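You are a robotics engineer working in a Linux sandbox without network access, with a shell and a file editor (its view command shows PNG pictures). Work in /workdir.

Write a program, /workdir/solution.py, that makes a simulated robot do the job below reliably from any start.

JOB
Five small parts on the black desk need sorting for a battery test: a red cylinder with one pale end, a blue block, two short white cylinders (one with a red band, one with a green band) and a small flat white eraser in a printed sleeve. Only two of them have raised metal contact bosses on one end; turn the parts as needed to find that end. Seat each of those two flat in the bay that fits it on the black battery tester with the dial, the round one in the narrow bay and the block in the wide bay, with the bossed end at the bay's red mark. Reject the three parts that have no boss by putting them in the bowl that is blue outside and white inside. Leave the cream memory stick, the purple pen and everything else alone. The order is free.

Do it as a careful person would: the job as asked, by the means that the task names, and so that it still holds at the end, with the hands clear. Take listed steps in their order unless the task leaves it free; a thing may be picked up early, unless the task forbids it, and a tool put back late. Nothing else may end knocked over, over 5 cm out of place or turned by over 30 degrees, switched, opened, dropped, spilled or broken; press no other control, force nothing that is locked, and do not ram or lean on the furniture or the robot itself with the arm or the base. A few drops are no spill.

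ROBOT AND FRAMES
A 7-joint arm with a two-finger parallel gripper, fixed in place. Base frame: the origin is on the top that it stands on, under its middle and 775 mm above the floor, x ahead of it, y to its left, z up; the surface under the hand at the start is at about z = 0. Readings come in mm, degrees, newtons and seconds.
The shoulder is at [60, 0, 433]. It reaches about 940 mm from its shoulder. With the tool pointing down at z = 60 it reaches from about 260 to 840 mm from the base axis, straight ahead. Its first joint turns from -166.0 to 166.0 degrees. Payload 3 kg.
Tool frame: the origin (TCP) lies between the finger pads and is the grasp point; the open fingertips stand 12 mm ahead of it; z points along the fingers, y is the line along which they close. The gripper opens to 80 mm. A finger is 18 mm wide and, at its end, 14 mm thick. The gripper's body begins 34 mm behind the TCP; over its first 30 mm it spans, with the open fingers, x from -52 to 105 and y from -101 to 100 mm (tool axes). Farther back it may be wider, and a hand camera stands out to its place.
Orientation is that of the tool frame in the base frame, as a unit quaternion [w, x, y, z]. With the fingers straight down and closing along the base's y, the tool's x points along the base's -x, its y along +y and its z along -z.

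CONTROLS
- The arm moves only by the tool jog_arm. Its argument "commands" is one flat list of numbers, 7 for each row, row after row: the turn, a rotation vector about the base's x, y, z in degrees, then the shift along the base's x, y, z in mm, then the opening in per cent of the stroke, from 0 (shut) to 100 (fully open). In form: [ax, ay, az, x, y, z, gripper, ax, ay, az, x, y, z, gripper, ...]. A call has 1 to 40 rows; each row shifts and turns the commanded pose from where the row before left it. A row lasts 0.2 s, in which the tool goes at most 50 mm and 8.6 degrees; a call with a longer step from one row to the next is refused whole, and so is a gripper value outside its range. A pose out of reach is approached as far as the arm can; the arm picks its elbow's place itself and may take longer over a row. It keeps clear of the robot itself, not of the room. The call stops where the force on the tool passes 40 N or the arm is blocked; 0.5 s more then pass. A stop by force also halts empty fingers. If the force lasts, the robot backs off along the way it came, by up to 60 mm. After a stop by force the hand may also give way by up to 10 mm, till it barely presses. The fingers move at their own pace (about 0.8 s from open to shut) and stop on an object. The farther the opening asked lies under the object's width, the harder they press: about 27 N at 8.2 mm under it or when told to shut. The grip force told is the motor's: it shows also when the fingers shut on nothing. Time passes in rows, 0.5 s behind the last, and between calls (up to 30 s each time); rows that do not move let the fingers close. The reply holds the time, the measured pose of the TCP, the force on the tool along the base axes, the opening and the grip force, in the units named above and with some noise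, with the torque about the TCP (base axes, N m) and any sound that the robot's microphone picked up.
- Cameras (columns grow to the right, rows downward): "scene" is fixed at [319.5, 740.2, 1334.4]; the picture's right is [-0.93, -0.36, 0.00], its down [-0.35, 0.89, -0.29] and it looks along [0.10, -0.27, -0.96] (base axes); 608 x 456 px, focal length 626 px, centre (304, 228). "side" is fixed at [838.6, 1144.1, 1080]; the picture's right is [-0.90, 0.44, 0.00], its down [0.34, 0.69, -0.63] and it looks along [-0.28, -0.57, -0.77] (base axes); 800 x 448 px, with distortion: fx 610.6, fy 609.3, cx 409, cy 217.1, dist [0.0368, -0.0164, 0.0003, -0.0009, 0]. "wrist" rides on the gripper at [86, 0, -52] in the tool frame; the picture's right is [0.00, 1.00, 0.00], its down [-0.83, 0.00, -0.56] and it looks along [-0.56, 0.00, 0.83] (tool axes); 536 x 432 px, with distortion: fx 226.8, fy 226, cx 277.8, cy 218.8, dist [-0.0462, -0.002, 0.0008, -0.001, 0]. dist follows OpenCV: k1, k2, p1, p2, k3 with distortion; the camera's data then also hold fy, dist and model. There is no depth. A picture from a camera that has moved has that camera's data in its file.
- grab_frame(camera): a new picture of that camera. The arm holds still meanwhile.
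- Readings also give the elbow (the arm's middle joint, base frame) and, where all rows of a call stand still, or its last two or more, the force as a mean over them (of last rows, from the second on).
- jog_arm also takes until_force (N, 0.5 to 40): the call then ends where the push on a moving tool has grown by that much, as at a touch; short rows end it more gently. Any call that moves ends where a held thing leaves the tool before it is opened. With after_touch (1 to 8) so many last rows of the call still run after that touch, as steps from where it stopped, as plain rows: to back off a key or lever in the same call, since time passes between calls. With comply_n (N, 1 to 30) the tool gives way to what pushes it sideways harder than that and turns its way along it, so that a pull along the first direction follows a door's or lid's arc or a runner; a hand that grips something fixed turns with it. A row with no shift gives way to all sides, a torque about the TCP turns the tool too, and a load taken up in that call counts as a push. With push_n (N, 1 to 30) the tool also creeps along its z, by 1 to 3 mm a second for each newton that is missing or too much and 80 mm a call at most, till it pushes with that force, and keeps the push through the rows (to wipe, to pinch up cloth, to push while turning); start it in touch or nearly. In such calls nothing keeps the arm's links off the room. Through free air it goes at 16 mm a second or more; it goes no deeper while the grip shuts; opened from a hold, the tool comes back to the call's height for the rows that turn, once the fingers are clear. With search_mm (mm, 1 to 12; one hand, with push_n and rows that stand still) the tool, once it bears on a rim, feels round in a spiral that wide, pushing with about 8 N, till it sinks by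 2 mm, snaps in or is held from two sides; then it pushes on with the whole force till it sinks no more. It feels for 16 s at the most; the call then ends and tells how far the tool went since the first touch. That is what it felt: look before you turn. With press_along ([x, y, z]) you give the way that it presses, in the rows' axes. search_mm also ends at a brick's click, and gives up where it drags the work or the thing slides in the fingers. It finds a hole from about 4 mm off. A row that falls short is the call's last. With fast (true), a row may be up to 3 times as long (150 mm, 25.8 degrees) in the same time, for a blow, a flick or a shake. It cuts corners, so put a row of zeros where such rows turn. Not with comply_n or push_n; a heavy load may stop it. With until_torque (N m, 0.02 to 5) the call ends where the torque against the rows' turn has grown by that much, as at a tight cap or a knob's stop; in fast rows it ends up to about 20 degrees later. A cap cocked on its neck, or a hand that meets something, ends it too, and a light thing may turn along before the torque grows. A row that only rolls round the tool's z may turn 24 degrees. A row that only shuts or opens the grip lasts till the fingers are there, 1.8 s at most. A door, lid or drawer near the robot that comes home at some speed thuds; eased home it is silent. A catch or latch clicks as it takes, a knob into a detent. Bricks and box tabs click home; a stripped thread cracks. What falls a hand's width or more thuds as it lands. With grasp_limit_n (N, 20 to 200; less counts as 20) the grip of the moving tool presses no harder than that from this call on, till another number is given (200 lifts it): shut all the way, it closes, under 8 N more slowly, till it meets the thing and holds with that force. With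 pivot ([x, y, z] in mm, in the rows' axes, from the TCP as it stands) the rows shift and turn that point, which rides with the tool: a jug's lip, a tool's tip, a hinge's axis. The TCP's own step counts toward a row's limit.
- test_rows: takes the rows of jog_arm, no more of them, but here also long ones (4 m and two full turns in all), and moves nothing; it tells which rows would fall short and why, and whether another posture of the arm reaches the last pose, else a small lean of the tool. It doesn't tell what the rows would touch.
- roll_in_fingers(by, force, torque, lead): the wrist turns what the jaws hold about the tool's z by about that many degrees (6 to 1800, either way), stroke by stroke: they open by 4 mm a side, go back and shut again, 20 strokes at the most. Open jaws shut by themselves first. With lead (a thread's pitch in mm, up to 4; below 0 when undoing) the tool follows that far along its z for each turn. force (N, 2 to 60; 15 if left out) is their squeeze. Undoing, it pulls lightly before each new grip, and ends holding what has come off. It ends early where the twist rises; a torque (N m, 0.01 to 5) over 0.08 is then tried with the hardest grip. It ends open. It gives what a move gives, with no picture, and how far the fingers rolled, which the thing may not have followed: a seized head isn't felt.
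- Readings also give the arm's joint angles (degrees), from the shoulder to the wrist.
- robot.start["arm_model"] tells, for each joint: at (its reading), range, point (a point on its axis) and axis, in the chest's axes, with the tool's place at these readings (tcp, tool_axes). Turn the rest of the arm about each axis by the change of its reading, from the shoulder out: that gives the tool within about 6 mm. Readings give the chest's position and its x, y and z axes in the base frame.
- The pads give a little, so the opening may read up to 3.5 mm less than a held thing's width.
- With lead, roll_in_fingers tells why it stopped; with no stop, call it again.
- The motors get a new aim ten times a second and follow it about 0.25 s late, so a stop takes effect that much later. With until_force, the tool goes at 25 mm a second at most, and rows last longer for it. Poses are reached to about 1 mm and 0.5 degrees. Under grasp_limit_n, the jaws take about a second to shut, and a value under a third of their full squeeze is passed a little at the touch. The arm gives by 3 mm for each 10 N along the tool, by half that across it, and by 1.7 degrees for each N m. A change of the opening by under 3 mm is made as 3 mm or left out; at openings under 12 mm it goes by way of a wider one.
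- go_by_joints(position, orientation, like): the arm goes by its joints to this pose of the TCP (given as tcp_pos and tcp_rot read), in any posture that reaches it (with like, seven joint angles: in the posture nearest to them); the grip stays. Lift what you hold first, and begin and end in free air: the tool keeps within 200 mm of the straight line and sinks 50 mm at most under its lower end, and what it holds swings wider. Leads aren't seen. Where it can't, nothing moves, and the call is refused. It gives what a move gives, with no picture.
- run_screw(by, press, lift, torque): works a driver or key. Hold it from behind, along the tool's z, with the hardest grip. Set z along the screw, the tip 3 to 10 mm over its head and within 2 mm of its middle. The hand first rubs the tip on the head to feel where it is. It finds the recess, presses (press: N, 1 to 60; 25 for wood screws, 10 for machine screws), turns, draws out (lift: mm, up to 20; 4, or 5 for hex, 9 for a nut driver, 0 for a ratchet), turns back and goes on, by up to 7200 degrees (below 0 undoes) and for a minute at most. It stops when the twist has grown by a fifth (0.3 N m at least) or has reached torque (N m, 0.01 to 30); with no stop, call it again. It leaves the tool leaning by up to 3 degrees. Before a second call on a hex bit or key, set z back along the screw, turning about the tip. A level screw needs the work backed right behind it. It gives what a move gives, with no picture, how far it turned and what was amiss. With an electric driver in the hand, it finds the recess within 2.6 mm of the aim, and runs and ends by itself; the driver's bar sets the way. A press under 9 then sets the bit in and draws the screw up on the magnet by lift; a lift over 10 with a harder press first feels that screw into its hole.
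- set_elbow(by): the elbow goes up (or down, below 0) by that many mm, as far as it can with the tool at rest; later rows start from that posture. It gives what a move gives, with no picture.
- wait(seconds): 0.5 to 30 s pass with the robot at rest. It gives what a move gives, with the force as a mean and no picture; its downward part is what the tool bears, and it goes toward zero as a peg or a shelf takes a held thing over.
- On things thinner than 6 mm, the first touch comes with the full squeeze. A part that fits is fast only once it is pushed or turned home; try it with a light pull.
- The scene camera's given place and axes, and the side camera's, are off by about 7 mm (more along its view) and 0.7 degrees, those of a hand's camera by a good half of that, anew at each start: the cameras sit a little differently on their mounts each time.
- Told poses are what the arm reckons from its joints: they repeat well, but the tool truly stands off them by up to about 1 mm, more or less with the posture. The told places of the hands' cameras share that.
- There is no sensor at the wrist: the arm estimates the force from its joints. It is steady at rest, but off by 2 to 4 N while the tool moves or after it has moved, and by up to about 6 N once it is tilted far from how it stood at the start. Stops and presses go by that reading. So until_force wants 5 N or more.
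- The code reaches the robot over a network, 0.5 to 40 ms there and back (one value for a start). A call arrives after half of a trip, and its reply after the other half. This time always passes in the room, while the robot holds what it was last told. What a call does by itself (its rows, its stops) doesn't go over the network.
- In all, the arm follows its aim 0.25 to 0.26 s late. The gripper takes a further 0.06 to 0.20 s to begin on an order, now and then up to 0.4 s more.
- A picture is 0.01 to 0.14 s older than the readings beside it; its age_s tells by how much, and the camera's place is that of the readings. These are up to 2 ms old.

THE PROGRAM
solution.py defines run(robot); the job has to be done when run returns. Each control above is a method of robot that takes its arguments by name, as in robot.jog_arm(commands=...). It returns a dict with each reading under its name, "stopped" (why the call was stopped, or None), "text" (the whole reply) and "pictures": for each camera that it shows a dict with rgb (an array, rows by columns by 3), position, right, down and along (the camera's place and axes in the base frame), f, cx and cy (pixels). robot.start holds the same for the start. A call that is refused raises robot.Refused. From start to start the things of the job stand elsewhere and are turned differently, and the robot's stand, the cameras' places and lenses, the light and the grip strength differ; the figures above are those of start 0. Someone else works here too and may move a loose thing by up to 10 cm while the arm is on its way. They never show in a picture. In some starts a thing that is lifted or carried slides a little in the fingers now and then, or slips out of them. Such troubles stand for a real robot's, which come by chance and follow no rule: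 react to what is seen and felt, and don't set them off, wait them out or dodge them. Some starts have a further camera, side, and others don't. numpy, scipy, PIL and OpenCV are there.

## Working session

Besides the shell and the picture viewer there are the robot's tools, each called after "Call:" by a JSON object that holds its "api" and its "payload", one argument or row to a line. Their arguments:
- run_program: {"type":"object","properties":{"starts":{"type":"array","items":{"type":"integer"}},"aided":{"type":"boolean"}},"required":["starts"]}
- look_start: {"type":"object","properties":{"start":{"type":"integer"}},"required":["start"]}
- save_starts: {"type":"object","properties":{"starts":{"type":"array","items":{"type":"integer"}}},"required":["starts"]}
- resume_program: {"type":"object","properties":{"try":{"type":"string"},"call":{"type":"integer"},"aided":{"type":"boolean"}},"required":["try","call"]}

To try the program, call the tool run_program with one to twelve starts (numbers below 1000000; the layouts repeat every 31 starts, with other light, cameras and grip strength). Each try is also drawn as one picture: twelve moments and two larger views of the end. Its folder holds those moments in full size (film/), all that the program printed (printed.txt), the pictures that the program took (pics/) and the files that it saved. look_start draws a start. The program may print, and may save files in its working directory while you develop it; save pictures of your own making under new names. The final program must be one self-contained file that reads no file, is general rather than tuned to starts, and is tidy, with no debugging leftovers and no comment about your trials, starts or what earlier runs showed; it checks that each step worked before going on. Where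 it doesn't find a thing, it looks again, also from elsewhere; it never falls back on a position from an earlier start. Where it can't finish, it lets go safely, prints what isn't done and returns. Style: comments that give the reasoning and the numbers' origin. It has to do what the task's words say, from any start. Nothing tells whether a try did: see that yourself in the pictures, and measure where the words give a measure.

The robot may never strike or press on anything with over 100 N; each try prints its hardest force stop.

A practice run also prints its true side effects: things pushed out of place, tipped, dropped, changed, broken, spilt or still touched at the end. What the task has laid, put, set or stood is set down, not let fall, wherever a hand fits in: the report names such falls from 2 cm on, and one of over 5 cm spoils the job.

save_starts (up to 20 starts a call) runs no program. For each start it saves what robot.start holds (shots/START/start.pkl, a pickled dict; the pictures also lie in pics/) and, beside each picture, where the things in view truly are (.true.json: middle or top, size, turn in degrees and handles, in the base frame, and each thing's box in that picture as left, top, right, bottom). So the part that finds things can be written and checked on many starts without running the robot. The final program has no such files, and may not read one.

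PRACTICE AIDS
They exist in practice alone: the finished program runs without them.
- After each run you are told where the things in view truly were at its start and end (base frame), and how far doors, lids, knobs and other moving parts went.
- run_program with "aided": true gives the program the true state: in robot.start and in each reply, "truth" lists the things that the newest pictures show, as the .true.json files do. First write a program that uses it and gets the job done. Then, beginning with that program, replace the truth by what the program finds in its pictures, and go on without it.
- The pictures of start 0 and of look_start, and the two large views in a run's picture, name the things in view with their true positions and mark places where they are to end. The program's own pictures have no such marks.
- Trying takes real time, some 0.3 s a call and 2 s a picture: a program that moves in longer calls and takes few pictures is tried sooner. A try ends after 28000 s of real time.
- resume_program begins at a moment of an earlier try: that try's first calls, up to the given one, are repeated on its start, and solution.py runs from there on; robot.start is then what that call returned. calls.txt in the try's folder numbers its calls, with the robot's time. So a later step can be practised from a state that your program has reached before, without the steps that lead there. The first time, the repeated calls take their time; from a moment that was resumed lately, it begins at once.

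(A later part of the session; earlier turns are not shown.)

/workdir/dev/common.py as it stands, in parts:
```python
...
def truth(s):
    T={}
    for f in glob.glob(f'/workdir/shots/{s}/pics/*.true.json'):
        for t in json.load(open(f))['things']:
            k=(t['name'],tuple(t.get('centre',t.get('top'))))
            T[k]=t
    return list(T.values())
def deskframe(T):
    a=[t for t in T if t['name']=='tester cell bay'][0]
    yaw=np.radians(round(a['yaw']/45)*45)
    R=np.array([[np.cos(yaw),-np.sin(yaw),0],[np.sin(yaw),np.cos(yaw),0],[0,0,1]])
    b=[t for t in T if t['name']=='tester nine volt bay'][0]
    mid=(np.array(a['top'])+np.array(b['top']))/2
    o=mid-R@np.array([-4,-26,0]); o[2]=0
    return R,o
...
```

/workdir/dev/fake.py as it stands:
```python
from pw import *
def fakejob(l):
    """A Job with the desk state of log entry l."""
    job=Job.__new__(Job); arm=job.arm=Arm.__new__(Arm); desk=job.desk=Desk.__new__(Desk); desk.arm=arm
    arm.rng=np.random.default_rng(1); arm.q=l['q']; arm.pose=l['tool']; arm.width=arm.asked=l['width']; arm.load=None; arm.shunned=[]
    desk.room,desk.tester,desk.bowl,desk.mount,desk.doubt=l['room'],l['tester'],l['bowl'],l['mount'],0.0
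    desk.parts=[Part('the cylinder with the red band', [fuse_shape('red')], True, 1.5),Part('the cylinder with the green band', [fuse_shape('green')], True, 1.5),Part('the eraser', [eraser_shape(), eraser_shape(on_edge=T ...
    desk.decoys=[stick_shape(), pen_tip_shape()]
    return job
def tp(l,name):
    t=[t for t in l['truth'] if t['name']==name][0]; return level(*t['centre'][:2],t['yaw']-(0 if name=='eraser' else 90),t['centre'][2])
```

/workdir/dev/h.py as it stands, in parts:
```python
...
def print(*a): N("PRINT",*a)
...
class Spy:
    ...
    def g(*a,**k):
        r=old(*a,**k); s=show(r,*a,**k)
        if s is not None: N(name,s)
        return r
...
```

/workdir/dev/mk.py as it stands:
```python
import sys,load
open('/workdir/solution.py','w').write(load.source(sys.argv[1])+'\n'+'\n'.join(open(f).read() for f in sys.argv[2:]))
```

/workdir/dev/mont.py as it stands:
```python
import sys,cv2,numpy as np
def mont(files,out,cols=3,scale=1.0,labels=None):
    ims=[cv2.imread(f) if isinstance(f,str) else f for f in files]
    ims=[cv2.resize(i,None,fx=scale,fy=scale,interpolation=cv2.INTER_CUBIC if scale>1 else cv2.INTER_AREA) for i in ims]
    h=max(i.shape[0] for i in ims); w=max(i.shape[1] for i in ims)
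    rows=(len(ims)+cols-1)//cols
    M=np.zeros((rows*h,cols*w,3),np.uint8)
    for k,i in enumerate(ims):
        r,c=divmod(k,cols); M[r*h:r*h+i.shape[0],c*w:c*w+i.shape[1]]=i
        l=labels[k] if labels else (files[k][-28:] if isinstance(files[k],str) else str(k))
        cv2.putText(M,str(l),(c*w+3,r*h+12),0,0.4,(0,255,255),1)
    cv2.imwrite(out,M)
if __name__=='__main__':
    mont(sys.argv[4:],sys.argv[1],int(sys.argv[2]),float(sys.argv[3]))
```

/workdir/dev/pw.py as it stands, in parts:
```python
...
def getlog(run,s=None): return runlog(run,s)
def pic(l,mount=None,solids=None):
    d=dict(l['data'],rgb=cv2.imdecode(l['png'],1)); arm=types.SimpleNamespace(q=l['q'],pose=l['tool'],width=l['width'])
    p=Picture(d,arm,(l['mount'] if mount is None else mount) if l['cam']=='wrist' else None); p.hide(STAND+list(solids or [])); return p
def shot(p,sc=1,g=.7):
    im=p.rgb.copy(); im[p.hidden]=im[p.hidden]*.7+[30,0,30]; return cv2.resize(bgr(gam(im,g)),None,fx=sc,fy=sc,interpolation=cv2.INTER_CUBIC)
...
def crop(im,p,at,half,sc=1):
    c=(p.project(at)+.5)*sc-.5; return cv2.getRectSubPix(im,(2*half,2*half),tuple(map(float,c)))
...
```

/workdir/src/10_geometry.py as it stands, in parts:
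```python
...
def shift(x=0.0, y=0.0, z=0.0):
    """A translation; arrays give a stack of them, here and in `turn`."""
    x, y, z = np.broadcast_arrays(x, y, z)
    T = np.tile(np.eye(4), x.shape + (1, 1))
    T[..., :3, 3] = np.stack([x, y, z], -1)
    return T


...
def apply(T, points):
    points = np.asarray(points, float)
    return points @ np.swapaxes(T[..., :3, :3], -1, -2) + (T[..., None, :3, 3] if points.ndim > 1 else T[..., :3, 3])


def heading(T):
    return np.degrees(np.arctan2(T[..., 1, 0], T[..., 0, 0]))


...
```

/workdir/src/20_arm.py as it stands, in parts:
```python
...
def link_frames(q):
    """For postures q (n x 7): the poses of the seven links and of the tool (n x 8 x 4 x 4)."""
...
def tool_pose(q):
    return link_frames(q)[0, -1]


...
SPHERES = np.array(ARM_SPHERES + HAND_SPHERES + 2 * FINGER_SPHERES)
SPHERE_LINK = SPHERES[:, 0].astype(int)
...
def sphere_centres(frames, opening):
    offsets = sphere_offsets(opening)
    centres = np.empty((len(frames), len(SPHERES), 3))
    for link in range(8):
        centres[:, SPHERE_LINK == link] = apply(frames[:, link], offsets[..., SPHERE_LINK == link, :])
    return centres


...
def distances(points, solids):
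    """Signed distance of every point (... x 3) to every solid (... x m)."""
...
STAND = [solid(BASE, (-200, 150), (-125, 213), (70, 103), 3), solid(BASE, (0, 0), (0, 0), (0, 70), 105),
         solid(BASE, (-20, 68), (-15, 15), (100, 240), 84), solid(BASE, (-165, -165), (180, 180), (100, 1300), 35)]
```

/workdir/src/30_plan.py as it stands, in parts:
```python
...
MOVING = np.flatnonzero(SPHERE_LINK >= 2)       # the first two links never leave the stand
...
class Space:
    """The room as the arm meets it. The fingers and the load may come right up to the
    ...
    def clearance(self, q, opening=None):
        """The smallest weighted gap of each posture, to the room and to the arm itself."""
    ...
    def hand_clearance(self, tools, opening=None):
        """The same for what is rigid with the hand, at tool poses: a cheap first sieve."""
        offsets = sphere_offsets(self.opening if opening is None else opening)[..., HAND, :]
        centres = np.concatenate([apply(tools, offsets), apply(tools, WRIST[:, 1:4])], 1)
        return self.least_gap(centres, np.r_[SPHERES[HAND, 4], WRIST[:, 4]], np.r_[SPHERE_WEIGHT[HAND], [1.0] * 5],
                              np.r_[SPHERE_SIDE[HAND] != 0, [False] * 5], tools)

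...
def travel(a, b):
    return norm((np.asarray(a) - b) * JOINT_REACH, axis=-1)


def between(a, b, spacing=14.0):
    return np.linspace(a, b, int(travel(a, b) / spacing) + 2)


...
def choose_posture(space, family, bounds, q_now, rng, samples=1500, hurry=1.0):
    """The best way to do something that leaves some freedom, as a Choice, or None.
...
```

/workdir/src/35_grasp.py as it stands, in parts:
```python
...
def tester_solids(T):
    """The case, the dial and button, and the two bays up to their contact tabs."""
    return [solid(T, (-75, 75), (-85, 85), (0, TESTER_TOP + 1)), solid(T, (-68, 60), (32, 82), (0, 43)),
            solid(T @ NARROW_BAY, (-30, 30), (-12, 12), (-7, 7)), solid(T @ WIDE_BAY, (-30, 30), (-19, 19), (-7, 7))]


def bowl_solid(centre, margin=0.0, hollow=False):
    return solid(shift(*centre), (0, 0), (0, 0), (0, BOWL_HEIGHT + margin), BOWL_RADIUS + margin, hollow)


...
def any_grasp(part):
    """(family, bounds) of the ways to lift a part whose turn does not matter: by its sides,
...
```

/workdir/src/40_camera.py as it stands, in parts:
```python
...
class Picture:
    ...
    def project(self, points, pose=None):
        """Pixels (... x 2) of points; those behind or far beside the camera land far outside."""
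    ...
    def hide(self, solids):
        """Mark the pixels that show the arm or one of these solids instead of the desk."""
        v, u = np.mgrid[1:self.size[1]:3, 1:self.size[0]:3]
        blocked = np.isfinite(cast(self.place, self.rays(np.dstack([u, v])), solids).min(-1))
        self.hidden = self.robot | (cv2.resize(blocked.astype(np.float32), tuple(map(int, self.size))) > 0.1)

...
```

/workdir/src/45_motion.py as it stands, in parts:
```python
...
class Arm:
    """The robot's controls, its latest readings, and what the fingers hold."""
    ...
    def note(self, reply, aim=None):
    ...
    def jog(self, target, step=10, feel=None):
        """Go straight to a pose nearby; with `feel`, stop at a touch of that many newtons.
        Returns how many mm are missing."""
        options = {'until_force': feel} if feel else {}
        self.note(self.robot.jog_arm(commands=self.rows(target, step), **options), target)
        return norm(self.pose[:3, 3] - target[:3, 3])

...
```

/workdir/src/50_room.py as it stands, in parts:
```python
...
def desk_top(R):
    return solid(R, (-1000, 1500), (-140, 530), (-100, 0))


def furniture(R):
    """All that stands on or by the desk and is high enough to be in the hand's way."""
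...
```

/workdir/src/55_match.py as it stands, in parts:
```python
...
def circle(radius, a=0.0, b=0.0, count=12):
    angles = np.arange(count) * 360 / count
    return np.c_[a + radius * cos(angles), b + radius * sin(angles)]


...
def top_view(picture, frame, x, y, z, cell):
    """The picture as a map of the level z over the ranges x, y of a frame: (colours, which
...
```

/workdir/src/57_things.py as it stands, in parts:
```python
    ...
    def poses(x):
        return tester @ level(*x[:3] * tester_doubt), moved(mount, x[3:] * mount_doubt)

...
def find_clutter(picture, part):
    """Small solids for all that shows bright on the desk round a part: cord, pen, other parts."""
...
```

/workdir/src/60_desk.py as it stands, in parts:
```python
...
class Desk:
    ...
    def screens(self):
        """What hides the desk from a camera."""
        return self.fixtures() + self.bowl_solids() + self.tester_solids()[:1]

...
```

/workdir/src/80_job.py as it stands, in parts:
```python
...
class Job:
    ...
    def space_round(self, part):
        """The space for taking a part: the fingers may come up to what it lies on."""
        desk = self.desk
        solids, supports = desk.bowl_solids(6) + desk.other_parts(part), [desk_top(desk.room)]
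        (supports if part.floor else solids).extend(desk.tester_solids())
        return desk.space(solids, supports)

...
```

View /workdir/dev/o.png

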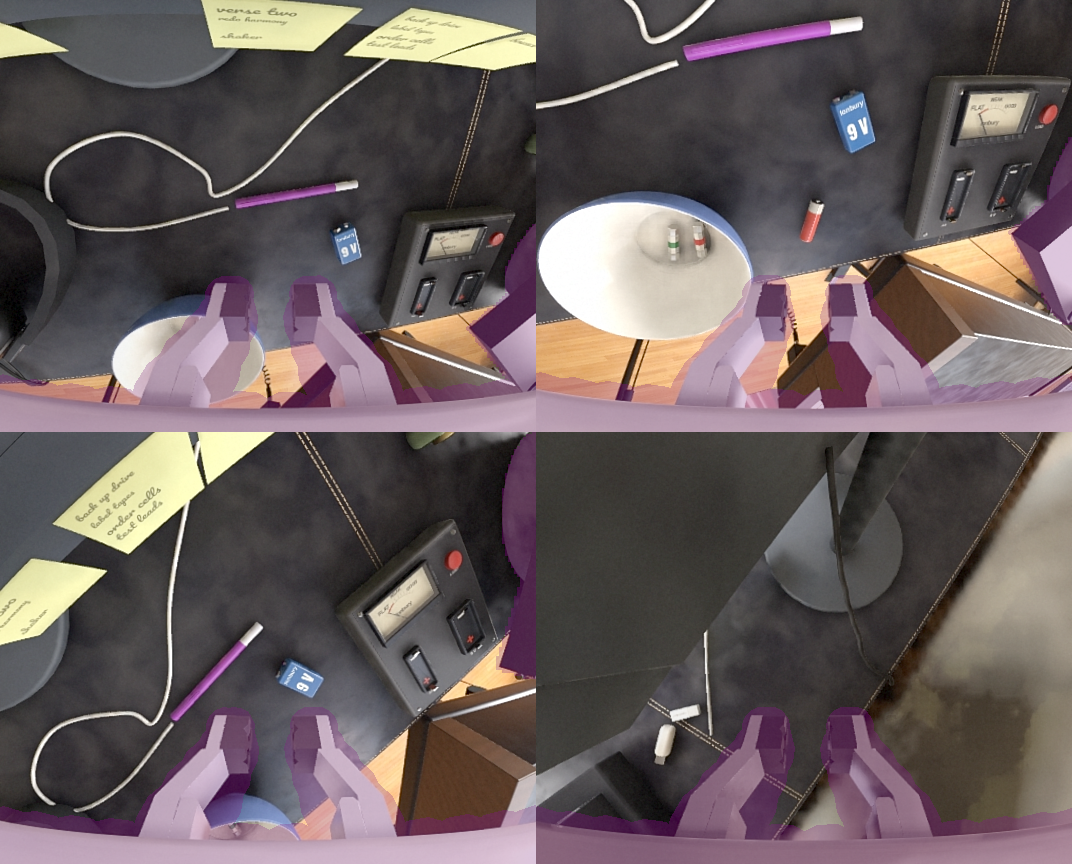

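```bash
cd /workdir/dev; cat > t4.py <<'EOF'
from fake import *
G=getlog('023',12)
L={l['n']:l for l in G['log']}
ims=[]
m=[m for m in G['moves'] if m.get('call')==97][0]; T=tool_pose(m['q']); R=L[24]['room']
print('tool in room',(inv(R)@T).round(2),m['w'])
tips=apply(T,[(x,s*(m['w']/2+y),12) for s in(-1,1) for x in (-9,9) for y in (0,14)]); print(apply(inv(R),tips))
for n in (24,25):
    p=pic(L[n]); im=shot(p,3,.8)
    for x in p.project(tips): cv2.circle(im,tuple(np.round((x+.5)*3).astype(int)),2,(0,0,255),-1)
    ims.append(crop(im,p,np.array([426,-6,4.]),260,3))
cv2.imwrite('o.png',np.hstack(ims))
for t in L[24]['truth']: 
    if t['name'] in('memory stick','eraser'): print(t)
EOF
python3 t4.py
```

```text
tool in room [[  0.53   0.81  -0.27 -13.23]
 [  0.65  -0.58  -0.49 294.49]
 [ -0.55   0.09  -0.83  26.82]
 [  0.     0.     0.     1.  ]] 51.4
[[-41.91 297.76  19.6 ]
 [-53.22 305.93  18.38]
 [-32.44 309.41   9.67]
 [-43.74 317.58   8.46]
 [ -0.4  267.79  24.05]
 [ 10.91 259.62  25.26]
 [  9.08 279.44  14.12]
 [ 20.39 271.27  15.34]]
{'name': 'eraser', 'centre': [426.0, -6.0, 4.0], 'size': [37.0, 13.0, 7.0], 'yaw': 4.0, 'tilt': 0, 'foot_top_z': [0.0, 7.0]}
{'name': 'memory stick', 'centre': [392.0, -42.0, 7.0], 'size': [53.0, 18.0, 14.0], 'yaw': -115.0, 'tilt': 0, 'foot_top_z': [0.0, 14.0]}
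```

View /workdir/dev/o.png

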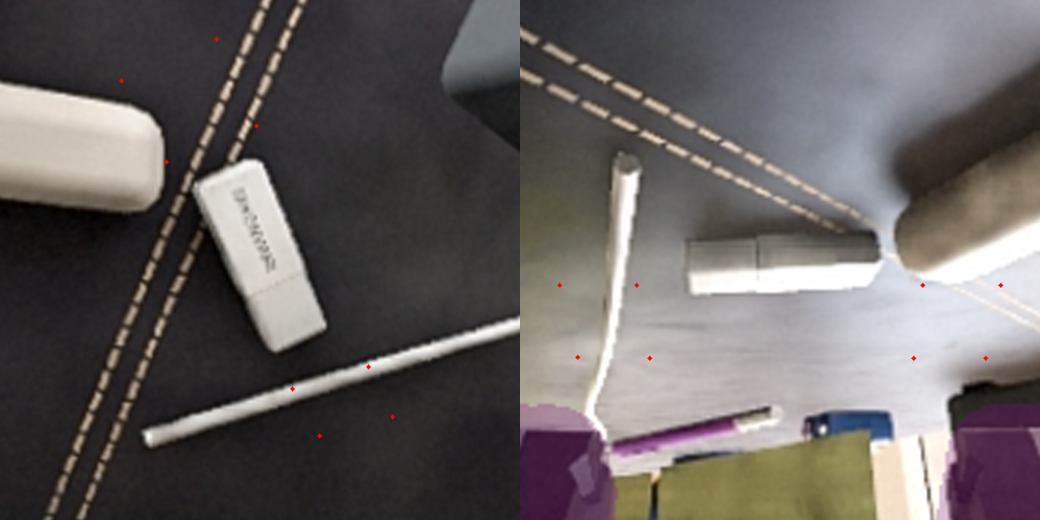

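```bash
cd /workdir/dev; cat > t5.py <<'EOF'
from fake import *
import sys
run,s,n=sys.argv[1],int(sys.argv[2]),int(sys.argv[3])
G=getlog(run,s); L={l['n']:l for l in G['log']}; l=L[n]
job=fakejob(l); arm=job.arm; desk=job.desk
part=desk.parts[2]; part.pose=tp(l,'eraser'); p=pic(l); p.hide(desk.screens()); part.clutter=find_clutter(p,part)
print('eraser in room',apply(inv(desk.room),part.pose[:3,3]),heading(inv(desk.room)@part.pose))
sp=job.space_round(part)
cl=part.clutter; part.clutter=[]
fam,b=any_grasp(part)
for yaw in range(-180,180,20):
    c=choose_posture(sp,fam,[(yaw-10,yaw+10),(-45,60),(-25,25),(-1,1),(3.5,7)],arm.q,arm.rng,600,0)
    if c: print(yaw,c.x,'gap %.0f score %.0f'%(c.gap,c.score),'clutter gap %.1f'%(Space(cl).hand_clearance(c.poses[-1:],c.opening)[0]/4))
colours,shown,places=top_view(p,part.pose,(-54,54),(-54,54),4-part.pose[2,3],.25)
im=bgr(gam(colours,.8)).copy()
for c in cl:
    u,v,_=apply(inv(part.pose),c[:3]); cv2.circle(im,(int((u+54)*4),int((v+54)*4)),2,(0,0,255),-1)
cv2.imwrite(f'o{s}.png',im[::-1])
EOF
grep -n "measure_on_desk\|scan #" ../runs/023_start28/notes.txt | sed -n 8,22p | cut -c1-120;  grep -A14 "===== the eraser" ../runs/023_start18/notes.txt | cut -c1-150 | head -24; python3 t5.py 023 12 24
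```

```text
25:[64|112s] scan #16 eraser:1.83@-18,286,3 eraser:1.84@-18,286,3 eraser:1.83@-18,286,3
26:[64|112s] measure_on_desk True err [ 0.5 -0.4 -0.5] -0deg tilt 0 clutter 110
27:[68|132s] scan #17 
30:[76|149s] scan #18 
31:[76|149s] measure_on_desk False  clutter 110
32:[78|151s] scan #19 
33:[78|151s] measure_on_desk False  clutter 110
34:[79|151s] scan #20 eraser:1.83@-23,294,3 block:1.73@-150,65,8 cylinder:1.81@-192,-35,7 eraser:1.84@-23,294,3
35:[87|171s] scan #21 eraser:1.87@-18,286,3 eraser:1.88@-18,286,3
36:[87|171s] measure_on_desk True err [ 0.8 -0.5 -0.5] -0deg tilt 0 clutter 107
42:[98|200s] scan #23 eraser:1.86@-18,286,3 eraser:1.88@-18,286,3
43:[98|200s] measure_on_desk True err [ 0.6 -0.5 -0.5] -0deg tilt 0 clutter 108
49:[116|238s] scan #25 block:1.85@-145,56,8 cylinder:1.87@-187,-43,7 eraser:1.55@176,-116,3
50:[116|238s] measure_on_desk True err [ 0.4 -1.   0. ] 0deg tilt 90 clutter 0
61:[140|277s] scan #30 block:1.87@-146,56,8
[55|97s] ===== the eraser
[62|112s] scan #16 eraser:1.95@-162,309,3 eraser:1.73@34,283,3
[62|112s] measure_on_desk True err [ 0.2 -0.7 -0.5] 1deg tilt 0 clutter 0
[65|121s] drift #17 moved 0.1 unseen 0 err [ 0.2 -0.8 -0.5] 0deg tilt 0
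[68|124s] STOPPED jog_arm stopped in row 6: the force on the tool  [2.0, -0.2, -2.0] [541.4, 57.9, 26.0]
[68|124s] jog missing 14.9
[69|126s] PRINT Trouble with the eraser: the fingers came down on something.
[69|126s] ===== the eraser
[71|127s] scan #18 eraser:1.95@-162,309,3
[71|127s] measure_on_desk True err [-0.1 -0.9 -0.5] 0deg tilt 0 clutter 0
[74|138s] drift #19 moved 0.0 unseen 0 err [-0.1 -0.9 -0.5] 0deg tilt 0
[77|142s] STOPPED jog_arm stopped in row 9: the force on the tool  [0.3, -1.3, -0.6] [542.3, 68.0, 16.9]
[77|142s] jog missing 1.4
[79|145s] pick x [13.5 50.   2.4 -1.   6.7] gap 10 width 12.1
[91|165s] go x [-158.3   -0.1    0.1   -1.2   -0.8    8. ] gap 20
[98|173s] new_in_bowl #21 2643
[98|173s] ===== the red cylinder
[101|176s] scan #22 block:1.89@-150,55,8 cylinder:1.90@-193,-46,7
[101|176s] measure_on_desk True err [-0.6  1.3  0. ] 0deg tilt 90 clutter 0
[105|193s] drift #23 moved 1.5 unseen 0 err [-0.6 -0.2  0. ] 0deg tilt 90
[110|199s] pick x [-24.1  -0.4] gap 25 width 12.5
[114|208s] go x [14.8 -9.4  5.6  1.5] gap 25
eraser in room [-16.24 287.36   4.  ] 138.90593600641543
-180 [-184.25   53.48   -1.48    0.27    6.91] gap 3 score -19 clutter gap -4.5
-160 [-170.     57.89   -9.57    1.      5.  ] gap -4 score -66 clutter gap -1.8
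-140 [-130.52  -19.28   -7.41    0.32    6.75] gap -14 score -83 clutter gap -5.0
-120 [-113.73  -22.13   -5.33   -0.71    4.89] gap 6 score -26 clutter gap -5.4
-100 [-90.03 -32.46  -6.03  -0.58   6.13] gap 11 score -2 clutter gap -4.7
-80 [-84.59 -32.37  -4.22   0.48   7.  ] gap 11 score 1 clutter gap -4.7
-60 [-62.81 -32.8    3.25   0.41   5.25] gap 8 score -16 clutter gap -5.8
-40 [-49.77 -33.33   8.06   0.66   6.67] gap 10 score -18 clutter gap -4.8
-20 [-19.46 -35.33   4.25   0.91   6.64] gap -2 score -35 clutter gap -5.7
0 [ -9.76 -35.5    8.15   0.86   6.32] gap -2 score -43 clutter gap -3.7
20 [20.61 31.39 -3.84 -0.54  5.53] gap -22 score -105 clutter gap -5.7
40 [50.   22.12  8.59  0.15  4.23] gap -5 score -68 clutter gap -5.5
60 [50.82 22.15  8.51  0.2   3.61] gap -4 score -68 clutter gap -5.6
80 [89.97 45.74  8.16 -0.7   6.8 ] gap -3 score -50 clutter gap -4.7
100 [90.33 45.9   7.9  -0.14  6.01] gap -3 score -50 clutter gap -5.3
120 [112.01  46.85  -2.61   0.3    5.15] gap -16 score -92 clutter gap -4.9
140 [143.49  12.4  -14.33   0.5    5.1 ] gap 8 score -45 clutter gap -5.2
160 [168.74  55.41   3.29  -0.76   6.99] gap 1 score -31 clutter gap -5.1
```

```bash
cd /workdir/dev; python3 t5.py 023 28 21 | awk '{ if ($0 !~ /gap -[0-9]+ score/) print }'; python3 -c "
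import cv2,numpy as np
cv2.imwrite('o.png',np.hstack([cv2.imread('o12.png'),cv2.imread('o28.png')]))"; cat > t6.py <<'EOF'
from common import *
for s in range(31):
    T=truth(s); 
    try: R,o=deskframe(T)
    except Exception: print(s,'?'); continue
    e=[t for t in T if t['name']=='eraser']
    print(s,[( (R.T@(np.array(t['centre'])-o))[:2].round().astype(int).tolist(), int((t['yaw']-np.degrees(np.arctan2(R[1,0],R[0,0])))%180)) for t in e[:1]],int(np.degrees(np.arctan2(R[1,0],R[0,0]))),end='; ')
EOF
python3 t6.py
```

```text
eraser in room [-19.01 286.78   4.  ] 31.440562332395846
-180 [-170.03   42.18   13.54    0.41    6.43] gap 3 score -54 clutter gap -2.5
-120 [-110.     11.69  -15.16    0.48    6.46] gap 6 score -60 clutter gap -5.4
-80 [-80.71  53.53   1.1   -0.97   5.16] gap 3 score -26 clutter gap -5.0
-20 [-10.   -19.45  -6.53   0.99   5.9 ] gap 7 score -13 clutter gap -3.5
0 [ -5.95 -21.05  -4.3    0.84   6.68] gap 8 score -2 clutter gap -4.3
20 [ 27.58 -32.2   -2.61   0.57   6.77] gap 10 score 1 clutter gap -4.1
40 [ 30.15 -32.27  -2.64   0.47   6.63] gap 9 score -0 clutter gap -5.5
60 [ 50.15 -32.99   7.09   0.99   6.37] gap 10 score -13 clutter gap -4.9
160 [169.71  28.25  16.55   0.51   5.03] gap 8 score -58 clutter gap -2.0
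0 [([26, 221], 36)] -135; 1 [([-26, 165], 38)] 135; 2 [([6, 225], 51)] 135; 3 [([-91, 332], 18)] -135; 4 [([-183, 342], 163)] -135; 5 [([-92, 327], 69)] -135; 6 [([-183, 339], 105)] -135; 7 [([-7, 344], 144)] -135; 8 [([-145, 388], 136)] -135; 9 [([-128, 185], 60)] -135; 10 [([-47, 125], 107)] 135; 11 [([45, 138], 105)] -135; 12 [([-17, 286], 139)] -135; 13 [([-161, 400], 114)] -135; 14 [([30, 140], 23)] 180; 15 [([-114, -54], 15)] 135; 16 [([48, 198], 52)] 135; 17 [([-224, 199], 129)] 135; 18 [([-162, 308], 23)] -135; 19 [([-70, 319], 72)] -135; 20 [([-119, 316], 36)] -135; 21 [([-326, 76], 60)] 135; 22 [([-295, 83], 70)] 135; 23 [([-44, 202], 70)] 135; 24 [([-97, -27], 100)] -135; 25 [([-46, 175], 35)] 135; 26 [([-170, 374], 54)] -135; 27 [([-85, 139], 104)] 135; 28 [([-19, 282], 31)] -135; 29 [([-56, 197], 115)] 180; 30 [([-184, 350], 57)] -135; 
```

View /workdir/dev/o.png

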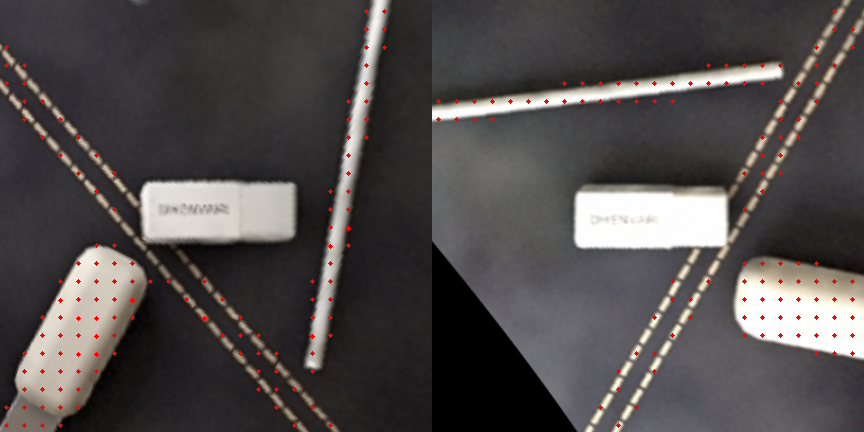

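```bash
cd /workdir/dev; cat > t7.py <<'EOF'
from fake import *
NAMES='wall monitor back button notes column foot cable1 cable2 speaker pad pcam odds printer phones iface piano plate sfoot sbase post desk bowl case dial nbay wbay'.split()
def nearest(l,q,w,k=4):
    S=[*furniture(l['room']),*STAND,desk_top(l['room']),bowl_solid(l['bowl']),*tester_solids(l['tester'])]
    c=sphere_centres(link_frames(q),w)[0][MOVING]; d=distances(c,S)-SPHERES[MOVING,4:5]; out=[]
    for j in np.argsort(d.min(0))[:k]:
        i=d[:,j].argmin(); out.append('%s %.1f link%d %s room%s'%(NAMES[j],d[i,j],SPHERE_LINK[MOVING][i],SPHERES[MOVING][i,1:].round().astype(int),apply(inv(l['room']),c[i]).round().astype(int)))
    return out
if __name__=='__main__':
  for s,calls in ((20,(91,92)),(18,(68,77))):
    G=getlog('023',s); l=G['log'][-1]
    for m in G['moves']:
        if m.get('call') in calls:
            print(s,m['call'],m['k'],m['q0'],m['q'],m['like'] and np.array(m['like']),'dt %.1f'%m['dt']); print('   ',*nearest(l,m['q'],m['w'],3),sep='\n    ')
            if m['like']:
                way=between(m['q0'],np.array(m['like'])); sp=Space(furniture(l['room']),m['w']); print('   planned gaps',sp.clearance(way).round(),'off line',travel(way,m['q']).min(),travel(way,m['q']).argmin())
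EOF
python3 t7.py; cat > t8.py <<'EOF'
from fake import *
import glob
rows=[]
for d in sorted(glob.glob('/workdir/runs/02[03]_start*')):
    s=int(d.split('start')[1]); G=getlog(d.split('/')[-1][:3],s)
    for m in G['moves']:
        if m['k']=='refused' or m['k']=='go_by_joints':
            goal=m['q'] if m['k']=='refused' else np.array(m['like'])
            rows.append((m['k']=='refused',*m['q0'],*goal,*m['q'],m.get('dt',0)))
A=np.array(rows); ref=A[:,0]>0; q0,g,q,dt=A[:,1:8],A[:,8:15],A[:,15:22],A[:,22]
print(len(A),ref.sum())
dev=travel(g,q); print('arrival deviation pct',np.percentile(dev[~ref],[50,90,99,100]))
for name,sel in (('pos->neg',(q0[:,5]>0)&(g[:,5]<0)),('neg->pos',(q0[:,5]<0)&(g[:,5]>0)),('neg->neg',(q0[:,5]<0)&(g[:,5]<0)),('pos->pos',(q0[:,5]>0)&(g[:,5]>0))):
    print(name,sel.sum(),ref[sel].sum(),'max dev',dev[sel&~ref].max() if (sel&~ref).any() else None)
np.set_printoptions(precision=0)
for i in np.flatnonzero((q0[:,5]*g[:,5]<0)&~ref)[:14]: print(q0[i],g[i],round(dev[i]),round(dt[i],1))
print('big dev'); 
for i in np.argsort(-dev)[:6]: print(q0[i],g[i],q[i],round(dev[i]),round(dt[i],1))
EOF
python3 t8.py
```

```text
20 91 go_by_joints [-15.3  33.5   5.9 128.9  83.9  45.9  15.3] [-14.8  24.9  11.  123.2  83.1  67.2  -1.2] [-14.34  24.85  10.48 123.36  83.24  67.2   -1.37] dt 1.4
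   
    back 0.8 link7 [ 91  -6 -65  19] room[-185  309  360]
    wall 8.2 link5 [88 42  0 50] room[-55 467 350]
    monitor 25.8 link7 [ 91  -6 -65  19] room[-185  309  360]
   planned gaps [24. 23. 20. 18. 12. 12. 12. 10.  9.  6.  1.] off line 5.342865277824786 10
20 92 go_by_joints [-14.8  24.9  11.  123.2  83.1  67.2  -1.2] [-16.6  14.3  15.3 115.2  84.7  84.4  -5.8] [-16.39   9.23  15.8  109.34  90.69 102.09  -7.83] dt 1.3
   
    wall -3.9 link5 [88 42  0 50] room[-121  479  490]
    back 2.3 link7 [  8 -90 -44  11] room[-230  302  405]
    monitor 11.3 link7 [ 91  -6 -65  19] room[-204  294  522]
   planned gaps [ 2.  3.  3.  1. -1. -3. -4. -5. -6. -6. -6. -9. -4. -3. -1.  2. -0.  3.] off line 24.589637545372526 10
18 68 jog_arm [-26.7  49.4  19.6 121.8  65.4  38.7  22.6] [-26.   50.7  19.8 120.9  65.6  38.3  22.4] None dt 1.6
   
    back 8.0 link7 [ 91  -6 -65  19] room[-150  315  138]
    monitor 9.4 link7 [  0 -76 -75  28] room[-53 301  77]
    desk 12.8 link7 [-4  9  7  5] room[-162  339   18]
18 77 jog_arm [-28.5  50.   21.3 121.8  63.5  37.7  22.9] [-27.3  53.   22.2 120.1  65.1  35.8  21.8] None dt 2.6
   
    desk 3.8 link7 [-4  9  7  5] room[-170  334    9]
    back 5.2 link7 [ 91  -6 -65  19] room[-157  308  129]
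    monitor 6.5 link7 [  0 -76 -75  28] room[-60 294  67]
891 15
arrival deviation pct [ 11.17  35.59  82.49 161.28]
pos->neg 54 15 max dev 45.68121806524802
neg->pos 39 0 max dev 149.28872087260805
neg->neg 90 0 max dev 110.78277231163466
pos->pos 708 0 max dev 161.28063509877663
[ 83.  22. -25. 155.   7.   8. -90.] [ 69.  36. -19. 153.  -2.  -9. -98.] 9 12.6
[ 73.  37. -13. 146.  30.  -5. -46.] [ 75.  24. -14. 155.  81.  12. -10.] 34 2.0
[ 27.  35.  28. 138.  -4.   7.  35.] [ 26.  37.  27. 145.   5.  -9.  70.] 32 1.5
[ 17.  36.  17. 153.  -1.  -6.  55.] [ 19.  33.  18. 152. -25.   8.  -0.] 3 2.0
[  20.   32.   10.  144. -123.    2.  -94.] [  21.   31.    8.  148. -138.   -8. -116.] 20 1.3
[  21.   34.   15.  143. -155.  -14. -125.] [  21.   30.   12.  140. -143.    2. -102.] 5 1.3
[  21.   25.   16.  156. -141.    6.  -64.] [  21.   33.   12.  148. -156.   -8. -122.] 22 2.1
[  24.   23.   -4.  157. -133.  -11. -121.] [  31.   17.   10.  144.  -88.   18. -152.] 3 3.0
[ 61.  30.   6. 138.   8.  17. -48.] [ 70.  35.  -3. 150.   8.  -5. -86.] 23 1.6
[ 69.  35.  -3. 150.   2.  -4. -82.] [ 65.  31.  -4. 137.   5.   7. -68.] 17 3.8
[ 18.  43.  38. 134. -12.   5.  68.] [ 20.  42.  35. 145.   8. -15.  96.] 17 1.4
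[ 15.  45.  33. 148.  19. -21.  86.] [ 11.  40.  26. 150. -10.   1.  23.] 8 2.1
[  23.   35.   10.  144. -116.    6.  -76.] [  26.   31.    7.  142. -133.   -6. -117.] 8 1.7
[  24.   18.   -1.  158. -128.   -8. -123.] [  28.   16.   14.  144.  -82.   19. -156.] 3 2.9
big dev
[ 21.  12.  12. 149. -97.  31. -29.] [ 12.  -3.  34. 138. -79.  33. -84.] [ 27.  -2.  19. 138. -80.  34. -83.] 161 2.0
[  10.    8.  -32.  130. -133.  -21.  -41.] [  7.  -2.  -6. 116. -84.   2.  -4.] [ 20.  -2. -20. 116. -84.   2.  -4.] 149 1.9
[ -10.   -4.   32.  101.   90.   29. -113.] [ -7.  -0.  56. 134.  89.  32. -53.] [  6.  -0.  43. 134.  89.  31. -53.] 141 2.9
[-13.   6.   2. 143.  55.  37. -48.] [-17.   2.  20. 126.  44.  29. -11.] [ -4.   2.   7. 126.  44.  29. -11.] 135 1.6
[  26.   25.    5.  153. -151.  -10. -160.] [  28.   17.   -8.  161. -143.  -10. -188.] [  24.   18.    2.  158. -160.  -10. -166.] 111 1.3
[ 25. -10. -17. 110.  54.  29. -36.] [ 30.   5. -29. 121.  62.  39.   1.] [ 20.   4. -18. 122.  61.  38.   1.] 109 1.7
```

```bash
cd /workdir/dev; cat >> t8.py <<'EOF'
print('goal j6<3, j5>50')
for i in np.flatnonzero((g[:,5]<3)&(g[:,4]>50)&~ref)[:14]: print(q0[i],g[i],q[i],round(dt[i],1))
EOF
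python3 t8.py | sed -n '/goal j6/,$p'; cat > x1.py <<'EOF'
def run(robot):
    np.set_printoptions(suppress=True,precision=1,linewidth=200)
    arm=Arm(robot); arm.asked=0; q0=arm.q.copy(); print(q0,arm.pose[:3,3])
    def go(q,like=True):
        T=tool_pose(np.array(q,float)); o=np.roll(Rotation.from_matrix(T[:3,:3]).as_quat(),1)
        try:
            r=robot.go_by_joints(position=T[:3,3].tolist(),orientation=o.tolist(),**({'like':list(map(float,q))} if like else {})); arm.note(r); print(' ok',np.array(q),arm.q,r['clock']); return True
        except robot.Refused as e: print(' refused',np.array(q),T[:3,3],str(e)[:150]); return False
    g=np.array([2.5,35.4,5.,142.4,106.1,-3.,-58.5])
    go(g)
    for f in (0.25,0.5,0.75,0.85,1.0): go(q0+f*(g-q0))
    arm.jog(tool_pose(g)); print('jogged',arm.q,arm.pose[:3,3])
    for j6 in (-8,-14,-20): go(np.r_[g[:5],j6,g[6]])
EOF
python3 mk.py 45 x1.py
```

```text
goal j6<3, j5>50
[-32.  34. -12. 142. 111.  17. -27.] [-30.  38.  -6. 135. 102.   0. -71.] [-28.  38.  -8. 136. 101.   2. -70.] 10.0
[-36.  37.  -5. 138. 103.  10.  18.] [-37.  35.   1. 145.  87.  -4. -50.] [-36.  35.   1. 145.  87.  -4. -50.] 2.7
[-36.  35.   1. 145.  87.  -4. -50.] [ -35.   34.    5.  152.   70.  -16. -117.] [ -35.   34.    5.  152.   71.  -16. -118.] 2.7
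[ -35.   34.    5.  152.   71.  -16. -118.] [ -32.   34.    8.  159.   73.  -20. -141.] [ -28.   33.    4.  160.   69.  -18. -136.] 1.2
[ -29.   33.    5.  160.   68.  -19. -137.] [-32.  24.  11. 161.  79.  -8. -99.] [-31.  24.  11. 161.  79.  -8. -98.] 2.3
[-42.  23. -16. 152.  97.  12.  50.] [-43.  32.  -9. 139. 115.   1.  81.] [-42.  32. -10. 140. 113.   1.  84.] 12.8
[-42.  32. -10. 140. 113.   1.  84.] [-44.  42.  -2. 127. 133. -11. 112.] [-44.  42.  -2. 127. 134. -11. 111.] 1.4
[ 67.  33. -18. 157.  45.  -1. -54.] [ 70.  29. -15. 162.  81.   3. -13.] [ 67.  29. -14. 163.  78.   2. -11.] 1.7
[ -7.  23.  51. 134. 124.   7. -44.] [-11.  33.  54. 155. 112. -16. -65.] [-12.  33.  55. 156. 109. -16. -62.] 1.4
[-12.  33.  55. 156. 109. -16. -62.] [-10.  37.  53. 145. 124. -18. -23.] [-11.  37.  54. 146. 119. -19. -18.] 2.2
[ 28.  36. -17. 146.  95.   8. -44.] [  32.   34.   -5.  151.   67.   -6. -101.] [ 30.  34.  -4. 152.  60.  -7. -95.] 2.0
[ 30.  34.  -4. 152.  60.  -7. -95.] [  31.   32.    0.  163.   67.  -15. -123.] [  30.   32.    1.  162.   70.  -15. -126.] 1.5
[  31.   32.    1.  162.   68.  -15. -125.] [ 26.  19.   0. 163.  85.  -8. -58.] [ 25.  19.   2. 164.  83.  -9. -56.] 2.7
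[-15.  -4.  50. 118.  66.  12. -32.] [ -1.  16.  63. 135.  90.  -7. -63.] [  1.  15.  60. 134.  92.  -6. -65.] 1.6
```

Call:
{"api": "resume_program", "payload": {
  "try": "023_start29",
  "call": 93
}}

```text
start 29: the program ran to its end; ended at 176 s after 10 calls; force stops 0; side effects: cell red is still touched; picture: runs/024_start29/film.png
truly, at the start (base frame, mm): aa cell middle [472.0, 27.0, 7.0], turned -20.0 degrees; tester cell bay top [320.0, 6.0, 37.0], turned 180.0 degrees; nine volt battery middle [428.0, -73.0, 9.0], turned 20.0 degrees; tester nine volt bay top [248.0, 6.0, 37.0], turned 180.0 degrees; cartridge fuse middle [500.0, -41.0, 5.0], turned 180.0 degrees; cereal bowl middle [610.0, 20.0, 34.0], turned 180.0 degrees; cartridge fuse middle [404.0, 78.0, 5.0], turned -160.0 degrees; eraser middle [336.0, -217.0, 4.0], turned -65.0 degrees; headphones middle [793.0, -90.0, 44.0], turned 132.0 degrees; sticky note middle [692.0, -259.0, 62.0], turned 180.0 degrees; sticky note middle [794.0, -259.0, 62.0], turned 180.0 degrees; sticky note middle [876.0, -259.0, 77.0], turned 180.0 degrees; sticky note middle [521.0, -259.0, 62.0], turned 180.0 degrees; white charging cord middle [543.0, -194.0, 2.0]; pen middle [487.0, -137.0, 5.0], turned -174.0 degrees; interface line input button middle [993.0, -74.0, 67.0], slid to -0.0 (shut 0.0, open 3.0)
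truly, at the end (base frame, mm): aa cell middle [385.0, -98.0, 79.0], turned 51.0 degrees; tester cell bay top [320.0, 6.0, 37.0], turned 180.0 degrees; nine volt battery middle [428.0, -73.0, 9.0], turned 20.0 degrees; tester nine volt bay top [248.0, 6.0, 37.0], turned 180.0 degrees; cartridge fuse middle [630.0, 23.0, 13.0], turned 31.0 degrees; cereal bowl middle [610.0, 20.0, 34.0], turned -180.0 degrees; cartridge fuse middle [587.0, 25.0, 13.0], turned 175.0 degrees; eraser middle [618.0, 11.0, 17.0], turned -149.0 degrees; battery tester needle middle [311.0, -65.0, 37.0], turned to -0.0 degrees (shut 0.0, open 76.0); pen middle [487.0, -137.0, 5.0], turned -174.0 degrees; battery tester middle [280.0, -20.0, 23.0], turned 180.0 degrees; battery tester button middle [232.0, -72.0, 38.0], slid to -0.0 (shut 0.0, open 3.0); sticky note middle [347.0, -259.0, 69.0], turned 180.0 degrees; sticky note middle [425.0, -259.0, 70.0], turned 180.0 degrees; white charging cord middle [543.0, -194.0, 2.0]; sticky note middle [521.0, -259.0, 62.0], turned 180.0 degrees
truly, parts that move: interface line input button slides from 0 (shut) to 3 (open) mm: -0 at the start, -0 to -0 on the way, -0 at the end; middle desk drawer slides from 0 (shut) to 312 (open) mm: 0 at the start, 0 to 0 on the way, 0 at the end; battery tester button slides from 0 (shut) to 3 (open) mm: -0 at the start, -0 to -0 on the way, -0 at the end; camera record button slides from 0 (shut) to 3 (open) mm: -0 at the start, -0 to -0 on the way, -0 at the end; right desk drawer slides from 0 (shut) to 312 (open) mm: 0 at the start, 0 to 0 on the way, 0 at the end; battery tester needle turns from 0 (shut) to 76 (open) degrees: -0 at the start, -0 to -0 on the way, -0 at the end
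[ -7.4  37.3  12.3 133.9 125.    8.5  15.8] [462.6  20.7  49.3]
 refused [  2.5  35.4   5.  142.4 106.1  -3.  -58.5] [395.1 -37.7  55.5] it found no way there; nothing moved
 ok [ -4.9  36.8  10.5 136.  120.3   5.6  -2.8] [ -4.   36.7   9.7 136.1 120.4   6.   -2.3] 168.2
 ok [ -2.5  36.3   8.7 138.2 115.5   2.8 -21.3] [  0.5  36.    6.1 138.6 114.7   4.3 -19.3] 169.3
 ok [  0.   35.9   6.8 140.3 110.8  -0.1 -39.9] [  0.1  35.8   6.8 140.3 110.8  -0.1 -39.6] 170.6
 ok [  1.   35.7   6.1 141.1 108.9  -1.3 -47.4] [  2.5  35.5   4.8 141.5 107.4  -0.5 -45.3] 171.4
 ok [  2.5  35.4   5.  142.4 106.1  -3.  -58.5] [  4.3  35.3   3.5 142.7 105.4  -2.  -57. ] 172.5
jogged [  4.3  35.3   3.5 142.8 105.2  -2.  -57.2] [395.1 -37.4  55.2]
 ok [  2.5  35.4   5.  142.4 106.1  -8.  -58.5] [  3.9  35.4   4.  142.5 106.   -7.5 -58. ] 174.1
 ok [  2.5  35.4   5.  142.4 106.1 -14.  -58.5] [  3.2  35.5   4.2 141.4 109.8 -13.7 -62.5] 175.0
 ok [  2.5  35.4   5.  142.4 106.1 -20.  -58.5] [  2.4  35.3   5.1 142.6 105.6 -19.7 -58.3] 175.9
```

```bash
cd /workdir/dev; cat > x1.py <<'EOF'
def run(robot):
    np.set_printoptions(suppress=True,precision=1,linewidth=200)
    arm=Arm(robot); arm.asked=arm.width; T=arm.pose
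    for d in range(3,28,3):
        r=robot.jog_arm(commands=arm.rows(T@shift(z=d),3)); arm.note(r,T@shift(z=d)); print(d,r['wrist_force'],r['wrist_torque'],(inv(T@shift(z=d))@arm.pose)[:3,3])
EOF
python3 mk.py 45 x1.py
```

```text
(no output)
```

Call:
{"api": "resume_program", "payload": {
  "try": "023_start18",
  "call": 67
}}

```text
start 18: the program ran to its end; ended at 130 s after 9 calls; force stops 0; side effects: none; picture: runs/025_start18/film.png
truly, at the start (base frame, mm): aa cell middle [314.0, 353.0, 7.0], turned 25.0 degrees; tester cell bay top [222.0, 231.0, 37.0], turned -135.0 degrees; nine volt battery middle [354.0, 251.0, 9.0], turned 65.0 degrees; tester nine volt bay top [171.0, 180.0, 37.0], turned -135.0 degrees; cartridge fuse middle [383.0, 325.0, 5.0], turned -135.0 degrees; cereal bowl middle [417.0, 445.0, 34.0], turned -135.0 degrees; cartridge fuse middle [230.0, 340.0, 5.0], turned -115.0 degrees; eraser middle [544.0, 81.0, 4.0], turned 68.0 degrees; pen middle [441.0, 248.0, 5.0], turned -129.0 degrees; sticky note middle [552.0, 185.0, 62.0], turned -135.0 degrees; sticky note middle [484.0, 117.0, 70.0], turned -135.0 degrees; white charging cord middle [521.0, 246.0, 2.0]; computer power button middle [390.0, 6.0, 239.0], slid to -0.0 (shut 0.0, open 3.0); sticky note middle [672.0, 306.0, 62.0], turned -135.0 degrees; battery tester needle middle [266.0, 174.0, 37.0], turned to -0.0 degrees (shut 0.0, open 76.0); sticky note middle [428.0, 62.0, 69.0], turned -135.0 degrees
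truly, at the end (base frame, mm): aa cell middle [314.0, 353.0, 7.0], turned 25.0 degrees; tester cell bay top [222.0, 231.0, 37.0], turned -135.0 degrees; nine volt battery middle [354.0, 251.0, 9.0], turned 65.0 degrees; tester nine volt bay top [171.0, 180.0, 37.0], turned -135.0 degrees; cartridge fuse middle [431.0, 438.0, 13.0], turned -115.0 degrees; cereal bowl middle [417.0, 445.0, 34.0], turned -135.0 degrees; cartridge fuse middle [429.0, 464.0, 13.0], turned 58.0 degrees; eraser middle [544.0, 81.0, 4.0], turned 68.0 degrees; sticky note middle [484.0, 117.0, 70.0], turned -135.0 degrees; sticky note middle [552.0, 185.0, 62.0], turned -135.0 degrees; sticky note middle [428.0, 62.0, 69.0], turned -135.0 degrees; white charging cord middle [521.0, 246.0, 2.0]; memory stick middle [392.0, -42.0, 7.0], turned -115.0 degrees; pen middle [441.0, 248.0, 5.0], turned -129.0 degrees; sticky note middle [672.0, 306.0, 62.0], turned -135.0 degrees; pocket camera middle [244.0, -18.0, 21.0], turned -129.0 degrees
truly, parts that move: computer power button slides from 0 (shut) to 3 (open) mm: -0 at the start, -0 to -0 on the way, -0 at the end; battery tester needle turns from 0 (shut) to 76 (open) degrees: -0 at the start, -0 to -0 on the way, -0 at the end; battery tester button slides from 0 (shut) to 3 (open) mm: -0 at the start, -0 to -0 on the way, -0 at the end; camera record button slides from 0 (shut) to 3 (open) mm: -0 at the start, -0 to -0 on the way, -0 at the end; middle desk drawer slides from 0 (shut) to 312 (open) mm: 0 at the start, 0 to 0 on the way, 0 at the end; interface line input button slides from 0 (shut) to 3 (open) mm: -0 at the start, -0 to -0 on the way, -0 at the end; interface mute button slides from 0 (shut) to 3 (open) mm: -0 at the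 start, -0 to -0 on the way, -0 at the end; interface piano input button slides from 0 (shut) to 3 (open) mm: -0 at the start, -0 to -0 on the way, -0 at the end
3 [-1.0, -0.3, 1.2] [-0.18, -0.2, 0.0] [-0.3  0.  -0. ]
6 [1.9, -2.5, 0.3] [0.03, -0.09, 0.27] [-0.3 -0.1 -0.8]
9 [1.6, -2.7, -0.7] [0.16, -0.04, 0.23] [-0.4  0.2  0.7]
12 [2.0, -2.7, 1.0] [-0.03, -0.01, 0.29] [-0.8 -0.2  0.1]
15 [1.0, -2.5, -0.7] [-0.11, -0.12, 0.12] [-0.6  0.2 -0.7]
18 [2.1, -4.7, -0.7] [0.1, -0.05, 0.16] [-0.8  0.  -0.8]
21 [0.4, -2.4, 0.6] [-0.15, -0.15, 0.06] [-0.6 -0.3  0.4]
24 [1.1, -3.4, -1.6] [0.11, -0.25, 0.13] [-0.6  0.2 -0.6]
27 [1.2, -4.0, -1.8] [0.22, -0.33, 0.35] [-0.9 -0.3 -1.2]
```

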